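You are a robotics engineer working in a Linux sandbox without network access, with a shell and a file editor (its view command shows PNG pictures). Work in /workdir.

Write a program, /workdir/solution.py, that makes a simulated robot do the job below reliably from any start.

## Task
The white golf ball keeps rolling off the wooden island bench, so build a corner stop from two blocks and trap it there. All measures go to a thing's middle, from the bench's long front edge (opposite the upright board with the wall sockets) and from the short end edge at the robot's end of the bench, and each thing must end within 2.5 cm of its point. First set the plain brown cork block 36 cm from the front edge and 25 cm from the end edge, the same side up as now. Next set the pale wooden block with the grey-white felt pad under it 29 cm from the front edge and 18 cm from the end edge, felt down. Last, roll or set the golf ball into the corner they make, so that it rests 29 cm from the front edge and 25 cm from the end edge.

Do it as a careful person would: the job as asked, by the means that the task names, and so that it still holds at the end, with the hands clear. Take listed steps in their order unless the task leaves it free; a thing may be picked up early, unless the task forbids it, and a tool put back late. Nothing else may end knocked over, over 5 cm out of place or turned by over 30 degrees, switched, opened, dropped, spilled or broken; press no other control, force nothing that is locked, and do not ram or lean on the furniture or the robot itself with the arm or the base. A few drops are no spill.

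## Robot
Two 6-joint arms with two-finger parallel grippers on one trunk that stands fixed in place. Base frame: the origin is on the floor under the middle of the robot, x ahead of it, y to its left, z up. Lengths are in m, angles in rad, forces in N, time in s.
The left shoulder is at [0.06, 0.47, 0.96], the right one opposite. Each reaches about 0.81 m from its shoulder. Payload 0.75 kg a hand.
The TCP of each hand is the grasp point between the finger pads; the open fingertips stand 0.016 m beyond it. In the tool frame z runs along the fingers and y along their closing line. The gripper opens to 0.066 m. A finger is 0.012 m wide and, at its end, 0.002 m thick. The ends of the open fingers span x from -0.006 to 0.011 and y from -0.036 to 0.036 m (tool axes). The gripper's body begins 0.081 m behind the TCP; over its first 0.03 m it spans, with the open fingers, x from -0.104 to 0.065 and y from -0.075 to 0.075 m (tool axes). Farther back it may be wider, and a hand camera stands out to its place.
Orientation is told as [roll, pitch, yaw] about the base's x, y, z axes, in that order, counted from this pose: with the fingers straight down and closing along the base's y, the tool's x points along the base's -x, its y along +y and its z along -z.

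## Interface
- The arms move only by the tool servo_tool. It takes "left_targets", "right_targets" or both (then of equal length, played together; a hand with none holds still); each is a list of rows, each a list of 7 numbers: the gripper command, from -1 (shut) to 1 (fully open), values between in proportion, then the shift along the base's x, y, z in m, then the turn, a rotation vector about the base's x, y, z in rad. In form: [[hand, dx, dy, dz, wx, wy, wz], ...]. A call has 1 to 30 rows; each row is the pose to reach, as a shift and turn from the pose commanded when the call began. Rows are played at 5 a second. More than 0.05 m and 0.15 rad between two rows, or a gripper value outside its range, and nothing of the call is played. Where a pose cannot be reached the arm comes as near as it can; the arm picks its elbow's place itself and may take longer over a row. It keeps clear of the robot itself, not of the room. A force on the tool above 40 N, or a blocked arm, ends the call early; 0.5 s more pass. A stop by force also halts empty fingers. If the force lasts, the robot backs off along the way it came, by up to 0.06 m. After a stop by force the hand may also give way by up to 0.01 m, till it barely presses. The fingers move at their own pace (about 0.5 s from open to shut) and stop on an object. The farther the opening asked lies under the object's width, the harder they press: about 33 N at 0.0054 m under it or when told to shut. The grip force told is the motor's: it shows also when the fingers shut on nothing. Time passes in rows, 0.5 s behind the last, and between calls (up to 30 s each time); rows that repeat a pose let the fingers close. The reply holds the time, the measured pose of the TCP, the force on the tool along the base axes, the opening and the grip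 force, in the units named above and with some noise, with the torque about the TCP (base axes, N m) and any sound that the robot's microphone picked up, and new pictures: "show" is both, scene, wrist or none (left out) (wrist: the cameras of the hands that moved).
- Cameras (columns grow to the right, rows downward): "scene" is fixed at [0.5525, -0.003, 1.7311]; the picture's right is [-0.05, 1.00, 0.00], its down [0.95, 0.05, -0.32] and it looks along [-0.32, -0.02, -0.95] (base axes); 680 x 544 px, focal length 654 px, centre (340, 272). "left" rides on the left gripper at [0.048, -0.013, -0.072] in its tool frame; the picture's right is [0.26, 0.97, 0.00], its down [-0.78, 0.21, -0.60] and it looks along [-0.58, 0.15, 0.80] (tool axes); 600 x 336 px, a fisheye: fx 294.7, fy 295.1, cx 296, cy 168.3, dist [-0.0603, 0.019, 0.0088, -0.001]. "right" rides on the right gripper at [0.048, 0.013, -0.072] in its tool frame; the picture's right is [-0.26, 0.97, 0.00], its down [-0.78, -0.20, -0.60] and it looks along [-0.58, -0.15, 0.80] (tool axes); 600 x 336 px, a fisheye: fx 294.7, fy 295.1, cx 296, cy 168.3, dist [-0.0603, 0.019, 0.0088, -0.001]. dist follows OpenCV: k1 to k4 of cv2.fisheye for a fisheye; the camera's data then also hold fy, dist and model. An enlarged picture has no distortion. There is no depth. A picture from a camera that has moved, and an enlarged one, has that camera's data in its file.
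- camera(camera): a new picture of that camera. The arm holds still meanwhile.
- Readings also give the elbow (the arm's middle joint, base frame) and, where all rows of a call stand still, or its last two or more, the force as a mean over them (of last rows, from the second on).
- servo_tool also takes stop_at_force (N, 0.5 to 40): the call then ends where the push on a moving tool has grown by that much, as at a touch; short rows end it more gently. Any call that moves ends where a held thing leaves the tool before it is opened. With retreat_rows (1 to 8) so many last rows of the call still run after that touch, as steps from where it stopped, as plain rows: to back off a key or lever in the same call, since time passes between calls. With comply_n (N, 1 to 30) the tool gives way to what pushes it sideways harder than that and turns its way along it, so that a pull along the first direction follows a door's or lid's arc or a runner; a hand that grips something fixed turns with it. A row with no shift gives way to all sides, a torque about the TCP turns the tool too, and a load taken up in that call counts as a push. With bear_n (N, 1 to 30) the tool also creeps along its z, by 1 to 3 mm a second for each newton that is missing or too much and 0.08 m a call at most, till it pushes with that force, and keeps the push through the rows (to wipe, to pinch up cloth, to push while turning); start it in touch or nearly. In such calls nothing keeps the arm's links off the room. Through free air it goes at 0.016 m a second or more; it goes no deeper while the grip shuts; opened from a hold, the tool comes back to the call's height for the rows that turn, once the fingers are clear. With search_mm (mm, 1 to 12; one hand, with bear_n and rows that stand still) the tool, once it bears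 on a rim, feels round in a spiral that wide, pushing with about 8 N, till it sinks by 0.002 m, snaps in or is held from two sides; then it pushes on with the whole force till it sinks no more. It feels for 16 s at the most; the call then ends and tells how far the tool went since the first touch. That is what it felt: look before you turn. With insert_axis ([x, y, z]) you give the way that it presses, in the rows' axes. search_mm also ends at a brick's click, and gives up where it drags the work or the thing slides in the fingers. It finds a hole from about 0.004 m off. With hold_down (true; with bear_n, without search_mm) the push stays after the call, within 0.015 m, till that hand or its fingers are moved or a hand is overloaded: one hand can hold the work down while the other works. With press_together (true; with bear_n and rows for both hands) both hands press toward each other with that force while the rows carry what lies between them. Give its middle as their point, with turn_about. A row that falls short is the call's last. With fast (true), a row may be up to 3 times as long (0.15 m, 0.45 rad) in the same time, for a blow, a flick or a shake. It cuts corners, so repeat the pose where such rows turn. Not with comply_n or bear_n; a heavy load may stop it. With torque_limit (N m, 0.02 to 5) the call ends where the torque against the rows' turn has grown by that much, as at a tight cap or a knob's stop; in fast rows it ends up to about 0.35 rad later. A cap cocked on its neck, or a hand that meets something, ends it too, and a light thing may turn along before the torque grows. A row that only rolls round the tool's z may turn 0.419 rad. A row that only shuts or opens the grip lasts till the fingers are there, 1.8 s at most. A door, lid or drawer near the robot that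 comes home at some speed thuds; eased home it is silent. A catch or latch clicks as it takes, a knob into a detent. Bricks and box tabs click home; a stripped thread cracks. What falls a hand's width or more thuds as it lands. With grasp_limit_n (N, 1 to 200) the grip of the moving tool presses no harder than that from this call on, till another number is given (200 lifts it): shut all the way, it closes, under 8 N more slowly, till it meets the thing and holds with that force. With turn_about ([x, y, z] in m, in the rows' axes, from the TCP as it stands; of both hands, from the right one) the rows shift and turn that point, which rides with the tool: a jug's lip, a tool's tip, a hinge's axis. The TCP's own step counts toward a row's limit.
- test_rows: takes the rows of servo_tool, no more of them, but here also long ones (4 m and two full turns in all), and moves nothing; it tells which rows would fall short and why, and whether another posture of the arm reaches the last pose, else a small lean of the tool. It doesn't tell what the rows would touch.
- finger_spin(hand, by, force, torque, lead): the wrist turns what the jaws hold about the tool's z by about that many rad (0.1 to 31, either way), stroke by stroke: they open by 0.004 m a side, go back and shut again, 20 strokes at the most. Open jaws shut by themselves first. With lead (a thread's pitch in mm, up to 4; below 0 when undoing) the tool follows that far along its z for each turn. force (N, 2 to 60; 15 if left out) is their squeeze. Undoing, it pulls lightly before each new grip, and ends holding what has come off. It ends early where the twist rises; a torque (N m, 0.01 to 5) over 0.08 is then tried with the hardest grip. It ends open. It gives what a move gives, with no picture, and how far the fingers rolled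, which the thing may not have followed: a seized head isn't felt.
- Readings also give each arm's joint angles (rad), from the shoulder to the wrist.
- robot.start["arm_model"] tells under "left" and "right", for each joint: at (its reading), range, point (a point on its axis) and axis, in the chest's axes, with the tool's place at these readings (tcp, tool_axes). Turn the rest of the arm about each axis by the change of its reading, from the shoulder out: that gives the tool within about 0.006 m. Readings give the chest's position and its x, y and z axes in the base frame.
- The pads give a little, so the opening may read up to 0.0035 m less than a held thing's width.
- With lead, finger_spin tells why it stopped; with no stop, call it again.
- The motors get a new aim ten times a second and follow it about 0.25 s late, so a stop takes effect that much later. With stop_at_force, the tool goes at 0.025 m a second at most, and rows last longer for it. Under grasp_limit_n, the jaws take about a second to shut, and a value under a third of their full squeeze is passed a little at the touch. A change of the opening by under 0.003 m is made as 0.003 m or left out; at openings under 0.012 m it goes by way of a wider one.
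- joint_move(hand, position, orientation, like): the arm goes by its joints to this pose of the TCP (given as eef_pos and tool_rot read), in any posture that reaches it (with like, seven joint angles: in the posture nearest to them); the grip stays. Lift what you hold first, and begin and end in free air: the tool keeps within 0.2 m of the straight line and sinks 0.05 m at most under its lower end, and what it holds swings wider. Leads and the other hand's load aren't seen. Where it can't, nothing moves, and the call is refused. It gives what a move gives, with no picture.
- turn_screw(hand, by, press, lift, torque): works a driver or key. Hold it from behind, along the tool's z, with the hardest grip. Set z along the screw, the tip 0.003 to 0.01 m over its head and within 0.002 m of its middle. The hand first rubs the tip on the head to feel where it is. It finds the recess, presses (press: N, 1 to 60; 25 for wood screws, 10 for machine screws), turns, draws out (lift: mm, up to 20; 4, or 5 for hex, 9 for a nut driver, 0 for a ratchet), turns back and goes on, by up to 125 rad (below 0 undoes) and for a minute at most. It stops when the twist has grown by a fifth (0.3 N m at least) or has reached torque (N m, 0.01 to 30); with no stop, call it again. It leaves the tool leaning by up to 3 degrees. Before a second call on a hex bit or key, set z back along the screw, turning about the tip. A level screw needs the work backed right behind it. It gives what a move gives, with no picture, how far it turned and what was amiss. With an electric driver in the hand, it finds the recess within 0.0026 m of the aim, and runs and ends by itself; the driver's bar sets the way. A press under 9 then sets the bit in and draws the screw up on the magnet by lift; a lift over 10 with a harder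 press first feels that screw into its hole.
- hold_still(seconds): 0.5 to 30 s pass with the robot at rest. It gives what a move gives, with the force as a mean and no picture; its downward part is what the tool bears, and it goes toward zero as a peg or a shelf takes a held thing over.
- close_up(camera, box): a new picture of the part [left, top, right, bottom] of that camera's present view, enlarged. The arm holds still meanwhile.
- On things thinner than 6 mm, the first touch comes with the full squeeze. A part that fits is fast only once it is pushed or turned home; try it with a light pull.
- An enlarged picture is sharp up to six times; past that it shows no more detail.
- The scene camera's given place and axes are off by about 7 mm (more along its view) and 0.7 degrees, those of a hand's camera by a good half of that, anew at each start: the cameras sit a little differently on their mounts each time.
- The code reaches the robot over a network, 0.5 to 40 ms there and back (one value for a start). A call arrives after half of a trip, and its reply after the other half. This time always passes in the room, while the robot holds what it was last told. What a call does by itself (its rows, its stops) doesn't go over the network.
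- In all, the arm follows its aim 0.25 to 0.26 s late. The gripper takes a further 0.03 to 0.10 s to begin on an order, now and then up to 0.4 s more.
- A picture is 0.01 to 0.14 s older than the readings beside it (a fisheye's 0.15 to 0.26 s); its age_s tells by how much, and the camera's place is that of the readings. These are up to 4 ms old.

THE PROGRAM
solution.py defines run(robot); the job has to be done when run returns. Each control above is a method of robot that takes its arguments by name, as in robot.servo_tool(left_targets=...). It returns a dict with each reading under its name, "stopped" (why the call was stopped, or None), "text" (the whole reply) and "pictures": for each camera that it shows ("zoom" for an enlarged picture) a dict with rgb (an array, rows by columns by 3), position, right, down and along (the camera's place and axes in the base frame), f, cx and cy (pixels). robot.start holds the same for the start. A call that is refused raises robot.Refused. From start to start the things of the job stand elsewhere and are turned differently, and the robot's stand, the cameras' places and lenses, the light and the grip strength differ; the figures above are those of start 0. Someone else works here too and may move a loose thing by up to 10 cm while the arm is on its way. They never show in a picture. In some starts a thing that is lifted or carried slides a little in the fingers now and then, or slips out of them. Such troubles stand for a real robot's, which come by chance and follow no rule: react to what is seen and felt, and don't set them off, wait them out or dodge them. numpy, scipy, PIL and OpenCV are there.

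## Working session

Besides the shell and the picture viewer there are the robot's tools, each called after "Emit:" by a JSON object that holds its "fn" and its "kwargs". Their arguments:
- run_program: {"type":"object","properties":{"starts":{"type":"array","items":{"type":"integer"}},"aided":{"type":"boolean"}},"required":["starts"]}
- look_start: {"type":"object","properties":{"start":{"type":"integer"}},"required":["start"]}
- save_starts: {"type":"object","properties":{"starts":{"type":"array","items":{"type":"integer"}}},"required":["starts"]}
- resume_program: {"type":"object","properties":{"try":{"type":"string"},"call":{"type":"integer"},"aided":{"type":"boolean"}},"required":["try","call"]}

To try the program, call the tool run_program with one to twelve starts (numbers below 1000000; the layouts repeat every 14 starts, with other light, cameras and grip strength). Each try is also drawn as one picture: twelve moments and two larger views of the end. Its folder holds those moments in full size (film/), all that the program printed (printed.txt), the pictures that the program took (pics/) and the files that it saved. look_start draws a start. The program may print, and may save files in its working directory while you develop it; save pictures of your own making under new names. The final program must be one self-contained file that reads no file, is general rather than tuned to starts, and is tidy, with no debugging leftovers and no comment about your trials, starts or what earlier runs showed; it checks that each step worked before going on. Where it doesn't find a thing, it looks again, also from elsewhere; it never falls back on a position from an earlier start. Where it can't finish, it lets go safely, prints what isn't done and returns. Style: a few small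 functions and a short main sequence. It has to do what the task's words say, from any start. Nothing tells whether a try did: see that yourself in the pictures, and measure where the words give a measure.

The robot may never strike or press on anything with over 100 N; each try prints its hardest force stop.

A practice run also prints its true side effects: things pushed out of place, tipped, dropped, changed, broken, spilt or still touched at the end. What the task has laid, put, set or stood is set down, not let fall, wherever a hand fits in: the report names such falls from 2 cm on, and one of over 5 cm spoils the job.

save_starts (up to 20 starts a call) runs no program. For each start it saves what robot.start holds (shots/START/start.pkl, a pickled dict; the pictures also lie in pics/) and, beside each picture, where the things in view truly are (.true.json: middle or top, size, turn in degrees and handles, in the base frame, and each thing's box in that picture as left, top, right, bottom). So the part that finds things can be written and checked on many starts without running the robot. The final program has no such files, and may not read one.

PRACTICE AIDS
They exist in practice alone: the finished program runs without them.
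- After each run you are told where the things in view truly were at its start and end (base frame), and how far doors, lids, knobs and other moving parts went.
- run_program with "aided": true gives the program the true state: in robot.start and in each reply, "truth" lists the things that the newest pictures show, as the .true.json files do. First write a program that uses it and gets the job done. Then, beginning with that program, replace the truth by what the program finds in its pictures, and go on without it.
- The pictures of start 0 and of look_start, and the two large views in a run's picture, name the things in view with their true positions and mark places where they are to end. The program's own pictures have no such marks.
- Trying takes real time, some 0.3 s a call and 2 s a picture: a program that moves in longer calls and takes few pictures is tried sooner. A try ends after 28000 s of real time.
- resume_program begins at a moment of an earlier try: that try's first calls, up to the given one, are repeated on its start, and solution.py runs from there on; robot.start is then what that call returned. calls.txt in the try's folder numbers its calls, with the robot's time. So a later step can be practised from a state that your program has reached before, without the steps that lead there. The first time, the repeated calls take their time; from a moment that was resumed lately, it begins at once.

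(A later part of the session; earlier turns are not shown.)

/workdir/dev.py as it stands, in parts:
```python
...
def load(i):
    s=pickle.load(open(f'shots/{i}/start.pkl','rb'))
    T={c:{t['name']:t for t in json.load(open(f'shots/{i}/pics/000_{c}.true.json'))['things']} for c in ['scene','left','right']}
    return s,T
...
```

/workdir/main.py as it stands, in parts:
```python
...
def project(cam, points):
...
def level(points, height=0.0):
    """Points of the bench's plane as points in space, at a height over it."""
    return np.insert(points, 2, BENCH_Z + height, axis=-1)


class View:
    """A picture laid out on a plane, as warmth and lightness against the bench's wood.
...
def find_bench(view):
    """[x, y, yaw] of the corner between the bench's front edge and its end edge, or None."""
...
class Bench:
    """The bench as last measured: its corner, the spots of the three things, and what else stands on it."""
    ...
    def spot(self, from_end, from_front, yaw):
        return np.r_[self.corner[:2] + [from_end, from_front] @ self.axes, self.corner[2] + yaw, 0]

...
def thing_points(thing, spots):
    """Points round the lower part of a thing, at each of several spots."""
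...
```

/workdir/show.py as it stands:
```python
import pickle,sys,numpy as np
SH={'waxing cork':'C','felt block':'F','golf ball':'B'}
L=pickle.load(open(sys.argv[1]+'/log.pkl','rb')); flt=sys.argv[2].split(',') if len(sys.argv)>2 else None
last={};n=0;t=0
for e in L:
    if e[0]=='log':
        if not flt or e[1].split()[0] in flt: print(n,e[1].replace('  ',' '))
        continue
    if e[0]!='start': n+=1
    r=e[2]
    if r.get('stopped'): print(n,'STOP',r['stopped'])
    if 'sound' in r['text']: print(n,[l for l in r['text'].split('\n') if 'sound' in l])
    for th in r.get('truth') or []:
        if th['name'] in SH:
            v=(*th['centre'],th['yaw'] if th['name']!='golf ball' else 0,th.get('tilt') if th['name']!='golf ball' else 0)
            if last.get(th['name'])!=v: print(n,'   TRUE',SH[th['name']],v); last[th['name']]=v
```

Emit:
{"fn": "run_program", "kwargs": {"starts": [300,301,302,303,304,305,306,307,308,309,310,311], "aided": true}}

```text
start 300: the program ran to its end; ended at 234 s after 125 calls; force stops 0; side effects: none; picture: runs/020_start300/film.png
truly, at the start (base frame, m): waxing cork middle [0.378, -0.145, 0.897], turned -90.0 degrees; island bench top top [1.35, 0.055, 0.88], turned -90.0 degrees; felt block middle [0.359, 0.08, 0.899], turned 0.0 degrees; golf ball middle [0.31, -0.09, 0.901], turned -171.0 degrees; pack charger middle [0.4, 0.265, 0.906], turned 0.0 degrees; cell test button middle [0.565, 0.215, 0.962], slid to -0.0 (shut 0.0, open 0.005); cell tester probe middle [0.6, 0.306, 1.1], turned to 0.0 degrees (shut 0.0, open 90.0); pack charger cord middle [0.463, 0.417, 0.919]; cell tester middle [0.6, 0.248, 0.952], turned 0.0 degrees; pack charger plug middle [0.49, 0.485, 1.01], turned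 0.0 degrees; green d cell middle [0.65, 0.055, 0.91], turned 0.0 degrees
truly, at the end (base frame, m): waxing cork middle [0.494, 0.084, 0.897], turned 0.0 degrees; island bench top top [1.35, 0.055, 0.88], turned -90.0 degrees; felt block middle [0.428, 0.013, 0.899], turned -89.0 degrees; golf ball middle [0.496, 0.009, 0.901], turned 168.0 degrees; pack charger middle [0.4, 0.265, 0.906], turned 0.0 degrees
truly, parts that move: cell test button slides from 0 (shut) to 5 (open) mm: -0 at the start, -0 to -0 on the way, -0 at the end; cell tester probe turns from 0 (shut) to 90 (open) degrees: 0 at the start, 0 to 0 on the way, 0 at the end; soldering station switch turns from 0 (shut) to 50 (open) degrees: -0 at the start, -0 to -0 on the way, -0 at the end
Looking again: the felt block is not where it was
Done.

start 301: the program ran to its end; ended at 259 s after 147 calls; force stops 0; side effects: none; picture: runs/020_start301/film.png
truly, at the start (base frame, m): waxing cork middle [0.331, -0.025, 0.897], turned -90.0 degrees; island bench top top [1.35, 0.055, 0.88], turned -90.0 degrees; felt block middle [0.283, 0.209, 0.899], turned 0.0 degrees; golf ball middle [0.303, -0.142, 0.901], turned -68.0 degrees; pack charger middle [0.4, 0.265, 0.906], turned 0.0 degrees; cell test button middle [0.565, 0.215, 0.962], slid to -0.0 (shut 0.0, open 0.005); cell tester probe middle [0.6, 0.306, 1.1], turned to 0.0 degrees (shut 0.0, open 90.0); cell tester middle [0.6, 0.248, 0.952], turned 0.0 degrees; pack charger cord middle [0.463, 0.417, 0.919]; green d cell middle [0.65, 0.055, 0.91], turned 0.0 degrees; pack charger plug middle [0.49, 0.485, 1.01], turned 0.0 degrees
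truly, at the end (base frame, m): waxing cork middle [0.496, 0.089, 0.897], turned -1.0 degrees; island bench top top [1.35, 0.055, 0.88], turned -90.0 degrees; felt block middle [0.426, 0.016, 0.899], turned -90.0 degrees; golf ball middle [0.504, 0.013, 0.901], turned -73.0 degrees; pack charger middle [0.4, 0.265, 0.906], turned 0.0 degrees
truly, parts that move: cell test button slides from 0 (shut) to 5 (open) mm: -0 at the start, -0 to -0 on the way, -0 at the end; cell tester probe turns from 0 (shut) to 90 (open) degrees: 0 at the start, 0 to 0 on the way, 0 at the end; soldering station switch turns from 0 (shut) to 50 (open) degrees: -0 at the start, -0 to -0 on the way, -0 at the end
Done.

start 302: the program ran to its end; ended at 330 s after 185 calls; force stops 0; side effects: none; picture: runs/020_start302/film.png
truly, at the start (base frame, m): waxing cork middle [0.351, -0.188, 0.897], turned -90.0 degrees; island bench top top [1.35, 0.055, 0.88], turned -90.0 degrees; felt block middle [0.3, 0.137, 0.899], turned 0.0 degrees; golf ball middle [0.342, -0.014, 0.901], turned 162.0 degrees; pack charger middle [0.4, 0.265, 0.906], turned 0.0 degrees; cell test button middle [0.565, 0.215, 0.962], slid to -0.0 (shut 0.0, open 0.005); cell tester probe middle [0.6, 0.306, 1.1], turned to 0.0 degrees (shut 0.0, open 90.0); cell tester middle [0.6, 0.248, 0.952], turned 0.0 degrees; pack charger cord middle [0.463, 0.417, 0.919]; green d cell middle [0.65, 0.055, 0.91], turned 0.0 degrees
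truly, at the end (base frame, m): waxing cork middle [0.499, 0.09, 0.897], turned 3.0 degrees; island bench top top [1.35, 0.055, 0.88], turned -90.0 degrees; felt block middle [0.425, 0.013, 0.899], turned -91.0 degrees; golf ball middle [0.501, 0.013, 0.901], turned 127.0 degrees; pack charger middle [0.4, 0.265, 0.906], turned 0.0 degrees
truly, parts that move: cell test button slides from 0 (shut) to 5 (open) mm: -0 at the start, -0 to -0 on the way, -0 at the end; cell tester probe turns from 0 (shut) to 90 (open) degrees: 0 at the start, 0 to 0 on the way, 0 at the end; soldering station switch turns from 0 (shut) to 50 (open) degrees: -0 at the start, -0 to -0 on the way, -0 at the end
Done.

start 303: the program ran to its end; ended at 207 s after 115 calls; force stops 0; side effects: none; picture: runs/020_start303/film.png
truly, at the start (base frame, m): waxing cork middle [0.39, -0.104, 0.897], turned -90.0 degrees; island bench top top [1.35, 0.055, 0.88], turned -90.0 degrees; felt block middle [0.356, -0.026, 0.899], turned 0.0 degrees; golf ball middle [0.278, -0.072, 0.901], turned -60.0 degrees; pack charger middle [0.4, 0.265, 0.906], turned 0.0 degrees; cell test button middle [0.565, 0.215, 0.962], slid to -0.0 (shut 0.0, open 0.005); cell tester probe middle [0.6, 0.306, 1.1], turned to 0.0 degrees (shut 0.0, open 90.0); cell tester middle [0.6, 0.248, 0.952], turned 0.0 degrees; pack charger cord middle [0.463, 0.417, 0.919]; green d cell middle [0.65, 0.055, 0.91], turned 0.0 degrees
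truly, at the end (base frame, m): waxing cork middle [0.496, 0.085, 0.897], turned -3.0 degrees; island bench top top [1.35, 0.055, 0.88], turned -90.0 degrees; felt block middle [0.432, 0.023, 0.899], turned -87.0 degrees; golf ball middle [0.5, 0.016, 0.901], turned -73.0 degrees; pack charger middle [0.4, 0.265, 0.906], turned 0.0 degrees
truly, parts that move: cell test button slides from 0 (shut) to 5 (open) mm: -0 at the start, -0 to -0 on the way, -0 at the end; cell tester probe turns from 0 (shut) to 90 (open) degrees: 0 at the start, 0 to 0 on the way, 0 at the end; soldering station switch turns from 0 (shut) to 50 (open) degrees: -0 at the start, -0 to -0 on the way, -0 at the end
Done.

start 304: the program ran to its end; ended at 312 s after 166 calls; force stops 0; side effects: none; picture: runs/020_start304/film.png
truly, at the start (base frame, m): waxing cork middle [0.387, -0.028, 0.897], turned -90.0 degrees; island bench top top [1.35, 0.055, 0.88], turned -90.0 degrees; felt block middle [0.311, 0.122, 0.899], turned 0.0 degrees; golf ball middle [0.312, -0.104, 0.901], turned 90.0 degrees; pack charger middle [0.4, 0.265, 0.906], turned 0.0 degrees; cell test button middle [0.565, 0.215, 0.962], slid to -0.0 (shut 0.0, open 0.005); cell tester probe middle [0.6, 0.306, 1.1], turned to 0.0 degrees (shut 0.0, open 90.0); pack charger cord middle [0.463, 0.417, 0.919]; cell tester middle [0.6, 0.248, 0.952], turned 0.0 degrees; pack charger plug middle [0.49, 0.485, 1.01], turned 0.0 degrees; green d cell middle [0.65, 0.055, 0.91], turned 0.0 degrees
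truly, at the end (base frame, m): waxing cork middle [0.519, 0.071, 0.897], turned -1.0 degrees; island bench top top [1.35, 0.055, 0.88], turned -90.0 degrees; felt block middle [0.451, 0.004, 0.899], turned -89.0 degrees; golf ball middle [0.521, -0.01, 0.901], turned 78.0 degrees; pack charger middle [0.4, 0.265, 0.906], turned 0.0 degrees
truly, parts that move: cell test button slides from 0 (shut) to 5 (open) mm: -0 at the start, -0 to -0 on the way, -0 at the end; cell tester probe turns from 0 (shut) to 90 (open) degrees: 0 at the start, 0 to 0 on the way, 0 at the end; soldering station switch turns from 0 (shut) to 50 (open) degrees: -0 at the start, -0 to -0 on the way, -0 at the end
Looking again: the cork block is not where it was
Done.

start 305: the program ran to its end; ended at 288 s after 154 calls; force stops 0; side effects: none; picture: runs/020_start305/film.png
truly, at the start (base frame, m): waxing cork middle [0.419, -0.061, 0.897], turned -90.0 degrees; island bench top top [1.35, 0.055, 0.88], turned -90.0 degrees; felt block middle [0.326, -0.009, 0.899], turned 0.0 degrees; golf ball middle [0.33, -0.096, 0.901], turned -73.0 degrees; pack charger middle [0.4, 0.265, 0.906], turned 0.0 degrees; cell test button middle [0.565, 0.215, 0.962], slid to -0.0 (shut 0.0, open 0.005); cell tester probe middle [0.6, 0.306, 1.1], turned to 0.0 degrees (shut 0.0, open 90.0); cell tester middle [0.6, 0.248, 0.952], turned 0.0 degrees; pack charger cord middle [0.463, 0.417, 0.919]; green d cell middle [0.65, 0.055, 0.91], turned 0.0 degrees; pack charger plug middle [0.49, 0.485, 1.01], turned 0.0 degrees
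truly, at the end (base frame, m): waxing cork middle [0.496, 0.086, 0.897], turned 0.0 degrees; island bench top top [1.35, 0.055, 0.88], turned -90.0 degrees; felt block middle [0.425, 0.019, 0.899], turned -89.0 degrees; golf ball middle [0.504, 0.011, 0.901], turned -78.0 degrees; pack charger middle [0.4, 0.265, 0.906], turned 0.0 degrees
truly, parts that move: cell test button slides from 0 (shut) to 5 (open) mm: -0 at the start, -0 to -0 on the way, -0 at the end; cell tester probe turns from 0 (shut) to 90 (open) degrees: 0 at the start, 0 to 0 on the way, 0 at the end; batteries drawer slides from 0 (shut) to 336 (open) mm: 0 at the start, 0 to 0 on the way, 0 at the end; soldering station switch turns from 0 (shut) to 50 (open) degrees: -0 at the start, -0 to -0 on the way, -0 at the end
Looking again: the cork block is not where it was
Done.

start 306: the program ran to its end; ended at 351 s after 197 calls; force stops 0; side effects: none; picture: runs/020_start306/film.png
truly, at the start (base frame, m): waxing cork middle [0.392, -0.199, 0.897], turned -90.0 degrees; island bench top top [1.35, 0.055, 0.88], turned -90.0 degrees; felt block middle [0.332, 0.046, 0.899], turned 0.0 degrees; golf ball middle [0.267, -0.101, 0.901], turned -93.0 degrees; pack charger middle [0.4, 0.265, 0.906], turned 0.0 degrees; cell test button middle [0.565, 0.215, 0.962], slid to -0.0 (shut 0.0, open 0.005); cell tester probe middle [0.6, 0.306, 1.1], turned to 0.0 degrees (shut 0.0, open 90.0); cell tester middle [0.6, 0.248, 0.952], turned 0.0 degrees; pack charger cord middle [0.463, 0.417, 0.919]; green d cell middle [0.65, 0.055, 0.91], turned 0.0 degrees; pack charger plug middle [0.49, 0.485, 1.01], turned 0.0 degrees
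truly, at the end (base frame, m): waxing cork middle [0.5, 0.082, 0.897], turned 0.0 degrees; felt block middle [0.424, 0.01, 0.899], turned -90.0 degrees; golf ball middle [0.507, 0.003, 0.901], turned -104.0 degrees; pack charger middle [0.4, 0.265, 0.906], turned 0.0 degrees
truly, parts that move: cell test button slides from 0 (shut) to 5 (open) mm: -0 at the start, -0 to -0 on the way, -0 at the end; cell tester probe turns from 0 (shut) to 90 (open) degrees: 0 at the start, 0 to 0 on the way, 0 at the end; batteries drawer slides from 0 (shut) to 336 (open) mm: 0 at the start, 0 to 0 on the way, 0 at the end; soldering station switch turns from 0 (shut) to 50 (open) degrees: -0 at the start, -0 to -0 on the way, -0 at the end
Looking again: the felt block is not where it was
Done.

start 307: the program ran to its end; ended at 309 s after 163 calls; force stops 0; side effects: none; picture: runs/020_start307/film.png
truly, at the start (base frame, m): waxing cork middle [0.385, -0.166, 0.897], turned -90.0 degrees; island bench top top [1.4, 0.105, 0.88], turned -90.0 degrees; felt block middle [0.344, 0.11, 0.899], turned 0.0 degrees; golf ball middle [0.329, -0.017, 0.901], turned 21.0 degrees; pack charger middle [0.45, 0.315, 0.906], turned 0.0 degrees; cell test button middle [0.615, 0.265, 0.962], slid to -0.0 (shut 0.0, open 0.005); cell tester probe middle [0.65, 0.356, 1.1], turned to 0.0 degrees (shut 0.0, open 90.0); pack charger cord middle [0.513, 0.467, 0.919]; cell tester middle [0.65, 0.298, 0.952], turned 0.0 degrees; green d cell middle [0.7, 0.105, 0.91], turned 0.0 degrees; pack charger plug middle [0.54, 0.535, 1.01], turned 0.0 degrees
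truly, at the end (base frame, m): waxing cork middle [0.55, 0.133, 0.897], turned -1.0 degrees; island bench top top [1.4, 0.105, 0.88], turned -90.0 degrees; felt block middle [0.477, 0.061, 0.899], turned -90.0 degrees; golf ball middle [0.551, 0.059, 0.901], turned 66.0 degrees
truly, parts that move: cell test button slides from 0 (shut) to 5 (open) mm: -0 at the start, -0 to -0 on the way, -0 at the end; cell tester probe turns from 0 (shut) to 90 (open) degrees: 0 at the start, 0 to 0 on the way, 0 at the end; batteries drawer slides from 0 (shut) to 336 (open) mm: 0 at the start, 0 to 0 on the way, 0 at the end; soldering station switch turns from 0 (shut) to 50 (open) degrees: -0 at the start, -0 to -0 on the way, -0 at the end
Looking again: the cork block is not where it was
Done.

start 308: the program ran to its end; ended at 211 s after 108 calls; force stops 0; side effects: none; picture: runs/020_start308/film.png
truly, at the start (base frame, m): waxing cork middle [0.398, -0.098, 0.897], turned -90.0 degrees; island bench top top [1.4, 0.055, 0.88], turned -90.0 degrees; felt block middle [0.371, 0.046, 0.899], turned 0.0 degrees; golf ball middle [0.328, -0.019, 0.901], turned 151.0 degrees; pack charger middle [0.45, 0.265, 0.906], turned 0.0 degrees; cell test button middle [0.615, 0.215, 0.962], slid to -0.0 (shut 0.0, open 0.005); pack charger cord middle [0.513, 0.417, 0.919]; cell tester probe middle [0.65, 0.306, 1.1], turned to 0.0 degrees (shut 0.0, open 90.0); cell tester middle [0.65, 0.248, 0.952], turned 0.0 degrees; pack charger plug middle [0.54, 0.485, 1.01], turned 0.0 degrees; green d cell middle [0.7, 0.055, 0.91], turned 0.0 degrees
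truly, at the end (base frame, m): waxing cork middle [0.549, 0.087, 0.897], turned 3.0 degrees; island bench top top [1.4, 0.055, 0.88], turned -90.0 degrees; felt block middle [0.479, 0.011, 0.899], turned -90.0 degrees; golf ball middle [0.55, 0.009, 0.901], turned 141.0 degrees
truly, parts that move: cell test button slides from 0 (shut) to 5 (open) mm: -0 at the start, -0 to -0 on the way, -0 at the end; cell tester probe turns from 0 (shut) to 90 (open) degrees: 0 at the start, 0 to 0 on the way, 0 at the end; soldering station switch turns from 0 (shut) to 50 (open) degrees: -0 at the start, -0 to -0 on the way, -0 at the end
Done.

start 309: the program ran to its end; ended at 210 s after 111 calls; force stops 0; side effects: none; picture: runs/020_start309/film.png
truly, at the start (base frame, m): waxing cork middle [0.389, -0.072, 0.897], turned -90.0 degrees; island bench top top [1.35, 0.155, 0.88], turned -90.0 degrees; felt block middle [0.295, 0.078, 0.899], turned 0.0 degrees; golf ball middle [0.426, 0.039, 0.901], turned -173.0 degrees; pack charger middle [0.4, 0.365, 0.906], turned 0.0 degrees; cell test button middle [0.565, 0.315, 0.962], slid to -0.0 (shut 0.0, open 0.005); cell tester probe middle [0.6, 0.406, 1.1], turned to 0.0 degrees (shut 0.0, open 90.0); cell tester middle [0.6, 0.348, 0.952], turned 0.0 degrees; pack charger cord middle [0.463, 0.517, 0.919]; green d cell middle [0.65, 0.155, 0.91], turned 0.0 degrees; pack charger plug middle [0.49, 0.585, 1.01], turned 0.0 degrees
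truly, at the end (base frame, m): waxing cork middle [0.498, 0.188, 0.897], turned 3.0 degrees; felt block middle [0.427, 0.112, 0.899], turned -89.0 degrees; golf ball middle [0.501, 0.109, 0.901], turned -124.0 degrees; pack charger middle [0.4, 0.365, 0.906], turned 0.0 degrees
truly, parts that move: cell test button slides from 0 (shut) to 5 (open) mm: -0 at the start, -0 to -0 on the way, -0 at the end; cell tester probe turns from 0 (shut) to 90 (open) degrees: 0 at the start, 0 to 0 on the way, 0 at the end
Done.

start 310: the program ran to its end; ended at 229 s after 121 calls; force stops 0; side effects: none; picture: runs/020_start310/film.png
truly, at the start (base frame, m): waxing cork middle [0.365, -0.113, 0.897], turned -90.0 degrees; island bench top top [1.35, 0.055, 0.88], turned -90.0 degrees; felt block middle [0.329, 0.06, 0.899], turned 0.0 degrees; golf ball middle [0.353, -0.033, 0.901], turned 175.0 degrees; pack charger middle [0.4, 0.265, 0.906], turned 0.0 degrees; cell test button middle [0.565, 0.215, 0.962], slid to -0.0 (shut 0.0, open 0.005); cell tester probe middle [0.6, 0.306, 1.1], turned to 0.0 degrees (shut 0.0, open 90.0); cell tester middle [0.6, 0.248, 0.952], turned 0.0 degrees; pack charger cord middle [0.463, 0.417, 0.919]; green d cell middle [0.65, 0.055, 0.91], turned 0.0 degrees
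truly, at the end (base frame, m): waxing cork middle [0.497, 0.083, 0.897], turned 0.0 degrees; island bench top top [1.35, 0.055, 0.88], turned -90.0 degrees; felt block middle [0.425, 0.01, 0.899], turned -89.0 degrees; golf ball middle [0.497, 0.011, 0.901], turned 153.0 degrees; pack charger middle [0.4, 0.265, 0.906], turned 0.0 degrees
truly, parts that move: cell test button slides from 0 (shut) to 5 (open) mm: -0 at the start, -0 to -0 on the way, -0 at the end; cell tester probe turns from 0 (shut) to 90 (open) degrees: 0 at the start, 0 to 0 on the way, 0 at the end; soldering station switch turns from 0 (shut) to 50 (open) degrees: -0 at the start, -0 to -0 on the way, -0 at the end
Looking again: the felt block is not where it was
Done.

start 311: the program ran to its end; ended at 336 s after 182 calls; force stops 0; side effects: none; picture: runs/020_start311/film.png
truly, at the start (base frame, m): waxing cork middle [0.391, -0.232, 0.897], turned -90.0 degrees; island bench top top [1.35, 0.055, 0.88], turned -90.0 degrees; felt block middle [0.347, 0.129, 0.899], turned 0.0 degrees; golf ball middle [0.294, -0.091, 0.901], turned 40.0 degrees; pack charger middle [0.4, 0.265, 0.906], turned 0.0 degrees; cell test button middle [0.565, 0.215, 0.962], slid to -0.0 (shut 0.0, open 0.005); cell tester probe middle [0.6, 0.306, 1.1], turned to 0.0 degrees (shut 0.0, open 90.0); cell tester middle [0.6, 0.248, 0.952], turned 0.0 degrees; green d cell middle [0.65, 0.055, 0.91], turned 0.0 degrees; pack charger cord middle [0.463, 0.417, 0.919]
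truly, at the end (base frame, m): waxing cork middle [0.497, 0.086, 0.897], turned 1.0 degrees; felt block middle [0.423, 0.011, 0.899], turned -89.0 degrees; golf ball middle [0.504, 0.009, 0.901], turned 29.0 degrees; pack charger middle [0.4, 0.265, 0.906], turned 0.0 degrees
truly, parts that move: cell test button slides from 0 (shut) to 5 (open) mm: -0 at the start, -0 to -0 on the way, -0 at the end; cell tester probe turns from 0 (shut) to 90 (open) degrees: 0 at the start, 0 to 0 on the way, 0 at the end; batteries drawer slides from 0 (shut) to 336 (open) mm: 0 at the start, 0 to 0 on the way, 0 at the end; soldering station switch turns from 0 (shut) to 50 (open) degrees: -0 at the start, -0 to -0 on the way, -0 at the end
Done.
```

```bash
cd /workdir; python3 score.py runs/020_start304; python3 show.py runs/020_start304 bench | head -4 | cut -c1-330; cat > bv.py <<'E'
import sys,pickle,numpy as np,cv2, main as M
M.LOG=lambda *a:None
L=[e for e in pickle.load(open(sys.argv[1]+'/log.pkl','rb')) if e[0]=='camera']; cam=L[0][2]['pictures']['scene']; v=M.View(cam); c=M.find_bench(v); print(c,v.eye,cam['along'],cam['f'])
rgb=cv2.remap(cam['rgb'],M.project(cam,M.level(v.grid)).astype(np.float32),None,cv2.INTER_LINEAR)[...,::-1].copy()
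g=lambda i,k: cv2.cvtColor(np.clip(128+np.nan_to_num(i)*k,0,255).astype(np.uint8),cv2.COLOR_GRAY2BGR)
b=M.Bench(v,c); P=((np.array([b.spot(*m,0)[:2] for m in((.5,0),(0,0),(0,.66))])-v.grid[0,0])/v.cell)[:,::-1].astype(np.int32)
w=g(v.warm,400); cv2.polylines(w,[P],False,(0,0,255))
raw=cv2.resize(cam['rgb'][...,::-1],(rgb.shape[0]*680//544,rgb.shape[0]))
cv2.imwrite('pics/m.png',np.hstack([raw,rgb[:,100:],w[:,100:]]))
E
python3 bv.py runs/020_start304
```

```text
runs/020_start304 166 calls |  
  10 C l -90/15>-1/15 off(-8,16,-3) grip(-1,0,-0) w0.044 | c(-9,11) 
  47 C l 1/20>-1/20 [53 C moved -72,57,-1] [54 share 0.00] |  
  58 C l 2/20>-1/20 off(4,9,-1) grip(0,0,1) w0.044 | c(0,3) 
  95 F l -0/25>-91/25 off(9,10,-4) grip(-1,1,-3) w0.039 | c(0,3) f(3,5) 
  130 B r 26/0>7/35 off(7,2,-6) [142 B moved 3,-6,0] [143 B moved -1,3,0] grip(0,-1,-1) w0.039 | c(0,3) f(3,5) g(3,-8)
0    TRUE C (0.387, -0.028, 0.897, -90.0, 0)
0    TRUE F (0.311, 0.122, 0.899, 0.0, 0)
0    TRUE B (0.312, -0.104, 0.901, 0, 0)
10 bench [ 0.2638 -0.2967 -0.01 ] {cork block: ([0.129 0.255] [ 0.3953 -0.0429 1.5727 0.  ]), golf ball: ([0.0548 0.1797] [ 0.3204 -0.1176 -0.0119 0.  ]), felt block: ([0.0487 0.4261] [0.3168 0.129 0.0076 0.  ])}
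None [ 0.4491 -0.1084  1.7239] [-0.233   0.2645 -0.9358] 741.7Traceback (most recent call last):
  File "/workdir/bv.py", line 6, in <module>
    b=M.Bench(v,c); P=((np.array([b.spot(*m,0)[:2] for m in((.5,0),(0,0),(0,.66))])-v.grid[0,0])/v.cell)[:,::-1].astype(np.int32)
                                  ~~~~~~^^^^^^
  File "/workdir/main.py", line 323, in spot
    return np.r_[self.corner[:2] + [from_end, from_front] @ self.axes, self.corner[2] + yaw, 0]
                 ~~~~~~~~~~~^^^^
TypeError: 'NoneType' object is not subscriptable
```

View /workdir/pics/m.png

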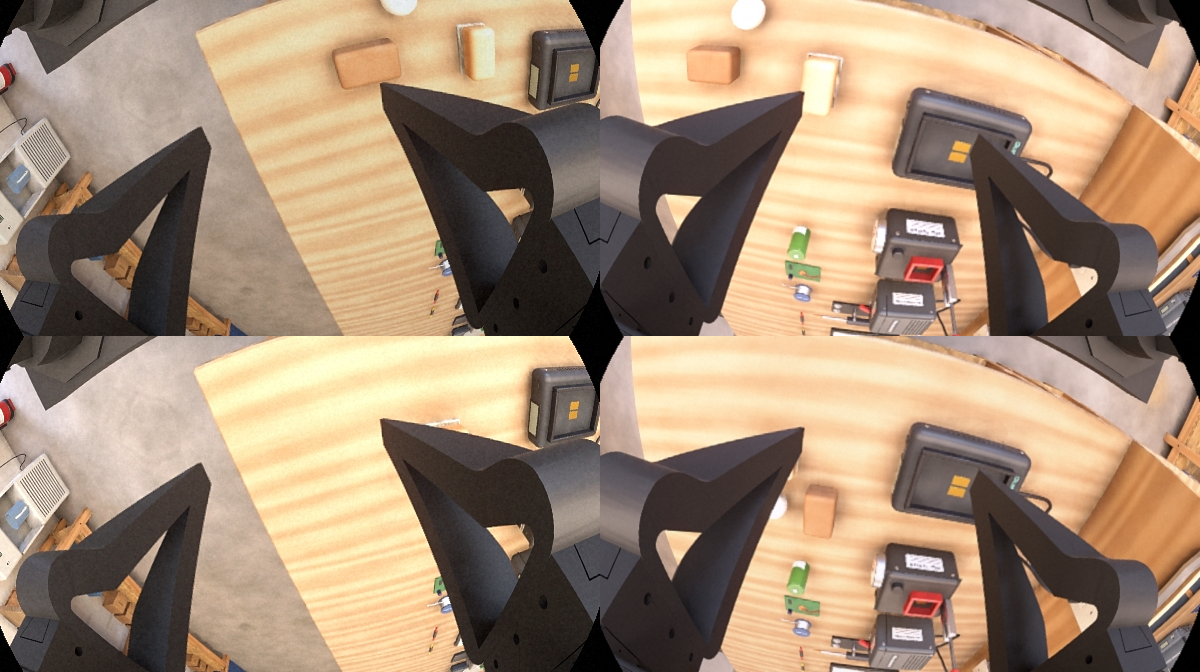

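```bash
cd /workdir; sed -i 's/^b=M.Bench(v,c);/c=np.array([.25,-.278,0]) if c is None else c; b=M.Bench(v,c);/' bv.py; python3 bv.py runs/020_start304
```

```text
None [ 0.4491 -0.1084  1.7239] [-0.233   0.2645 -0.9358] 741.7
```

View /workdir/pics/m.png

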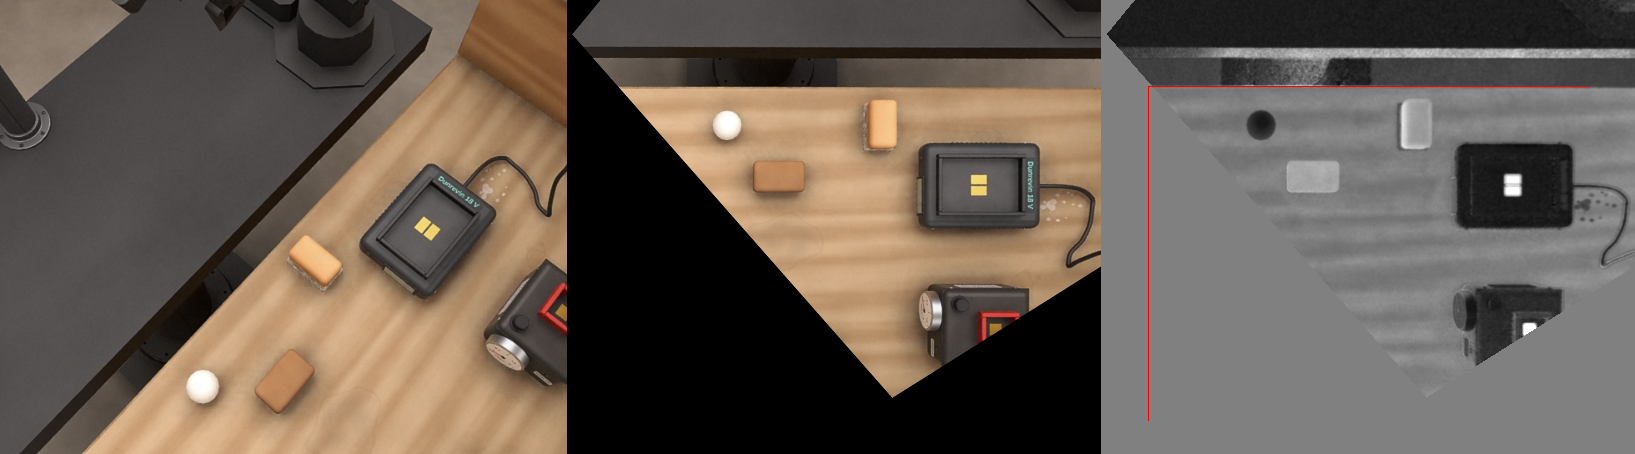

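```bash
cd /workdir; cat > vis.py <<'E'
import pickle,numpy as np,main as M,glob
rows={}
def add(tag,cam,ch,things):
    o=np.array([ch[0]-.15,ch[1]-.543]); ins=lambda P,m=6:((p:=M.project(cam,M.level(P)))>m).all(-1)&(p<[680-m,544-m]).all(-1)
    t=np.arange(0,.5,.005); f=ins(o+np.c_[t,0*t-.01]); t2=np.arange(0,.62,.005); e=ins(o+np.c_[0*t2-.01,t2])
    goals=ins(o+np.array([[.25+.04,.36+.03],[.25+.04,.29-.03],[.18,.25]]),12).all()
    rows[tag]=(f.sum()*.005,e.sum()*.005,bool(ins(o)),bool(goals),bool(ins(np.array(things)[:,:2],25).all()))
import json,os
for d in glob.glob('shots/*'):
    from dev import load
    s,T=load(int(d[6:])); A={}; [A.update(T[k]) for k in T]
    if 'pack charger' in A: add(int(d[6:]),s['pictures']['scene'],A['pack charger']['centre'],[A[k]['centre'] for k in('waxing cork','felt block','golf ball') if k in A])
for d in glob.glob('runs/0[12]*'):
    s=pickle.load(open(d+'/log.pkl','rb'))[0][2]; A={t['name']:t for t in s['truth']}
    add(int(d.split('start')[1]),s['pictures']['scene'],A['pack charger']['centre'],[A[k]['centre'] for k in('waxing cork','felt block','golf ball') if k in A])
print(len(rows))
for k,r in sorted(rows.items(),key=lambda kr:kr[1][0]):
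    if r[0]<.14 or r[1]<.3 or not all(r[2:]): print(k,'front %.2f end %.2f'%r[:2],*r[2:])
E
python3 vis.py
```

```text
152
216 front 0.00 end 0.62 True True True
304 front 0.00 end 0.61 False False True
16 front 0.04 end 0.62 True True True
28 front 0.07 end 0.62 True True True
44 front 0.09 end 0.62 True True True
218 front 0.12 end 0.62 True True True
302 front 0.14 end 0.62 True True True
252 front 0.15 end 0.62 True False True
4 front 0.18 end 0.62 True False True
226 front 0.18 end 0.62 True False True
18 front 0.18 end 0.62 True False True
3 front 0.21 end 0.62 True False True
301 front 0.24 end 0.62 True False True
217 front 0.25 end 0.62 True False True
247 front 0.26 end 0.62 True False True
215 front 0.27 end 0.62 True False True
45 front 0.28 end 0.62 True False True
303 front 0.28 end 0.62 True False True
14 front 0.29 end 0.61 False True True
10 front 0.32 end 0.62 True False True
115 front 0.33 end 0.62 True False True
23 front 0.34 end 0.62 True False True
48 front 0.35 end 0.62 True False True
2 front 0.36 end 0.62 True False True
110 front 0.36 end 0.62 True False True
254 front 0.36 end 0.62 True False True
19 front 0.37 end 0.62 True False True
51 front 0.37 end 0.62 True False True
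213 front 0.39 end 0.62 True False True
37 front 0.39 end 0.62 True False True
9 front 0.40 end 0.62 True False True
118 front 0.41 end 0.62 True False True
244 front 0.41 end 0.62 True False True
230 front 0.42 end 0.62 True False True
42 front 0.42 end 0.62 True False True
114 front 0.42 end 0.62 True False True
103 front 0.42 end 0.62 True False True
235 front 0.44 end 0.62 True False True
```

```bash
cd /workdir; cat >> vis.py <<'E'
print()
out=[]
def marg(tag,cam,ch):
    o=np.array([ch[0]-.15,ch[1]-.543]); r=[]
    for th in M.THINGS:
        P=M.thing_points(th,np.r_[o+th.goal[:2],th.goal[2],0])[0][48:]; P[:,2]+=.012
        p=M.project(cam,P); r.append(np.minimum(p,[680,544]-p).min())
    out.append((min(r),tag,np.round(r)))
for d in glob.glob('shots/*'):
    s,T=load(int(d[6:])); A={}; [A.update(T[k]) for k in T]
    if 'pack charger' in A: marg(int(d[6:]),s['pictures']['scene'],A['pack charger']['centre'])
for d in glob.glob('runs/0[12]*'):
    s=pickle.load(open(d+'/log.pkl','rb'))[0][2]; A={t['name']:t for t in s['truth']}; marg(int(d.split('start')[1]),s['pictures']['scene'],A['pack charger']['centre'])
for r in sorted({r[1]:r for r in out}.values(),key=lambda r:r[0])[:14]: print(r[1],r[2])
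E
python3 vis.py | tail -14
```

```text
217 [ 7. 79. 19.]
103 [  8. 103.  51.]
9 [  9. 106.  66.]
254 [ 10. 103.  67.]
230 [ 10. 101.  58.]
118 [ 11. 102.  62.]
301 [ 11. 104.  67.]
10 [ 12. 103.  53.]
37 [ 12. 109.  71.]
235 [ 13. 101.  54.]
110 [13. 98. 41.]
51 [ 13. 100.  44.]
244 [ 13. 101.  50.]
114 [ 13. 103.  60.]
```

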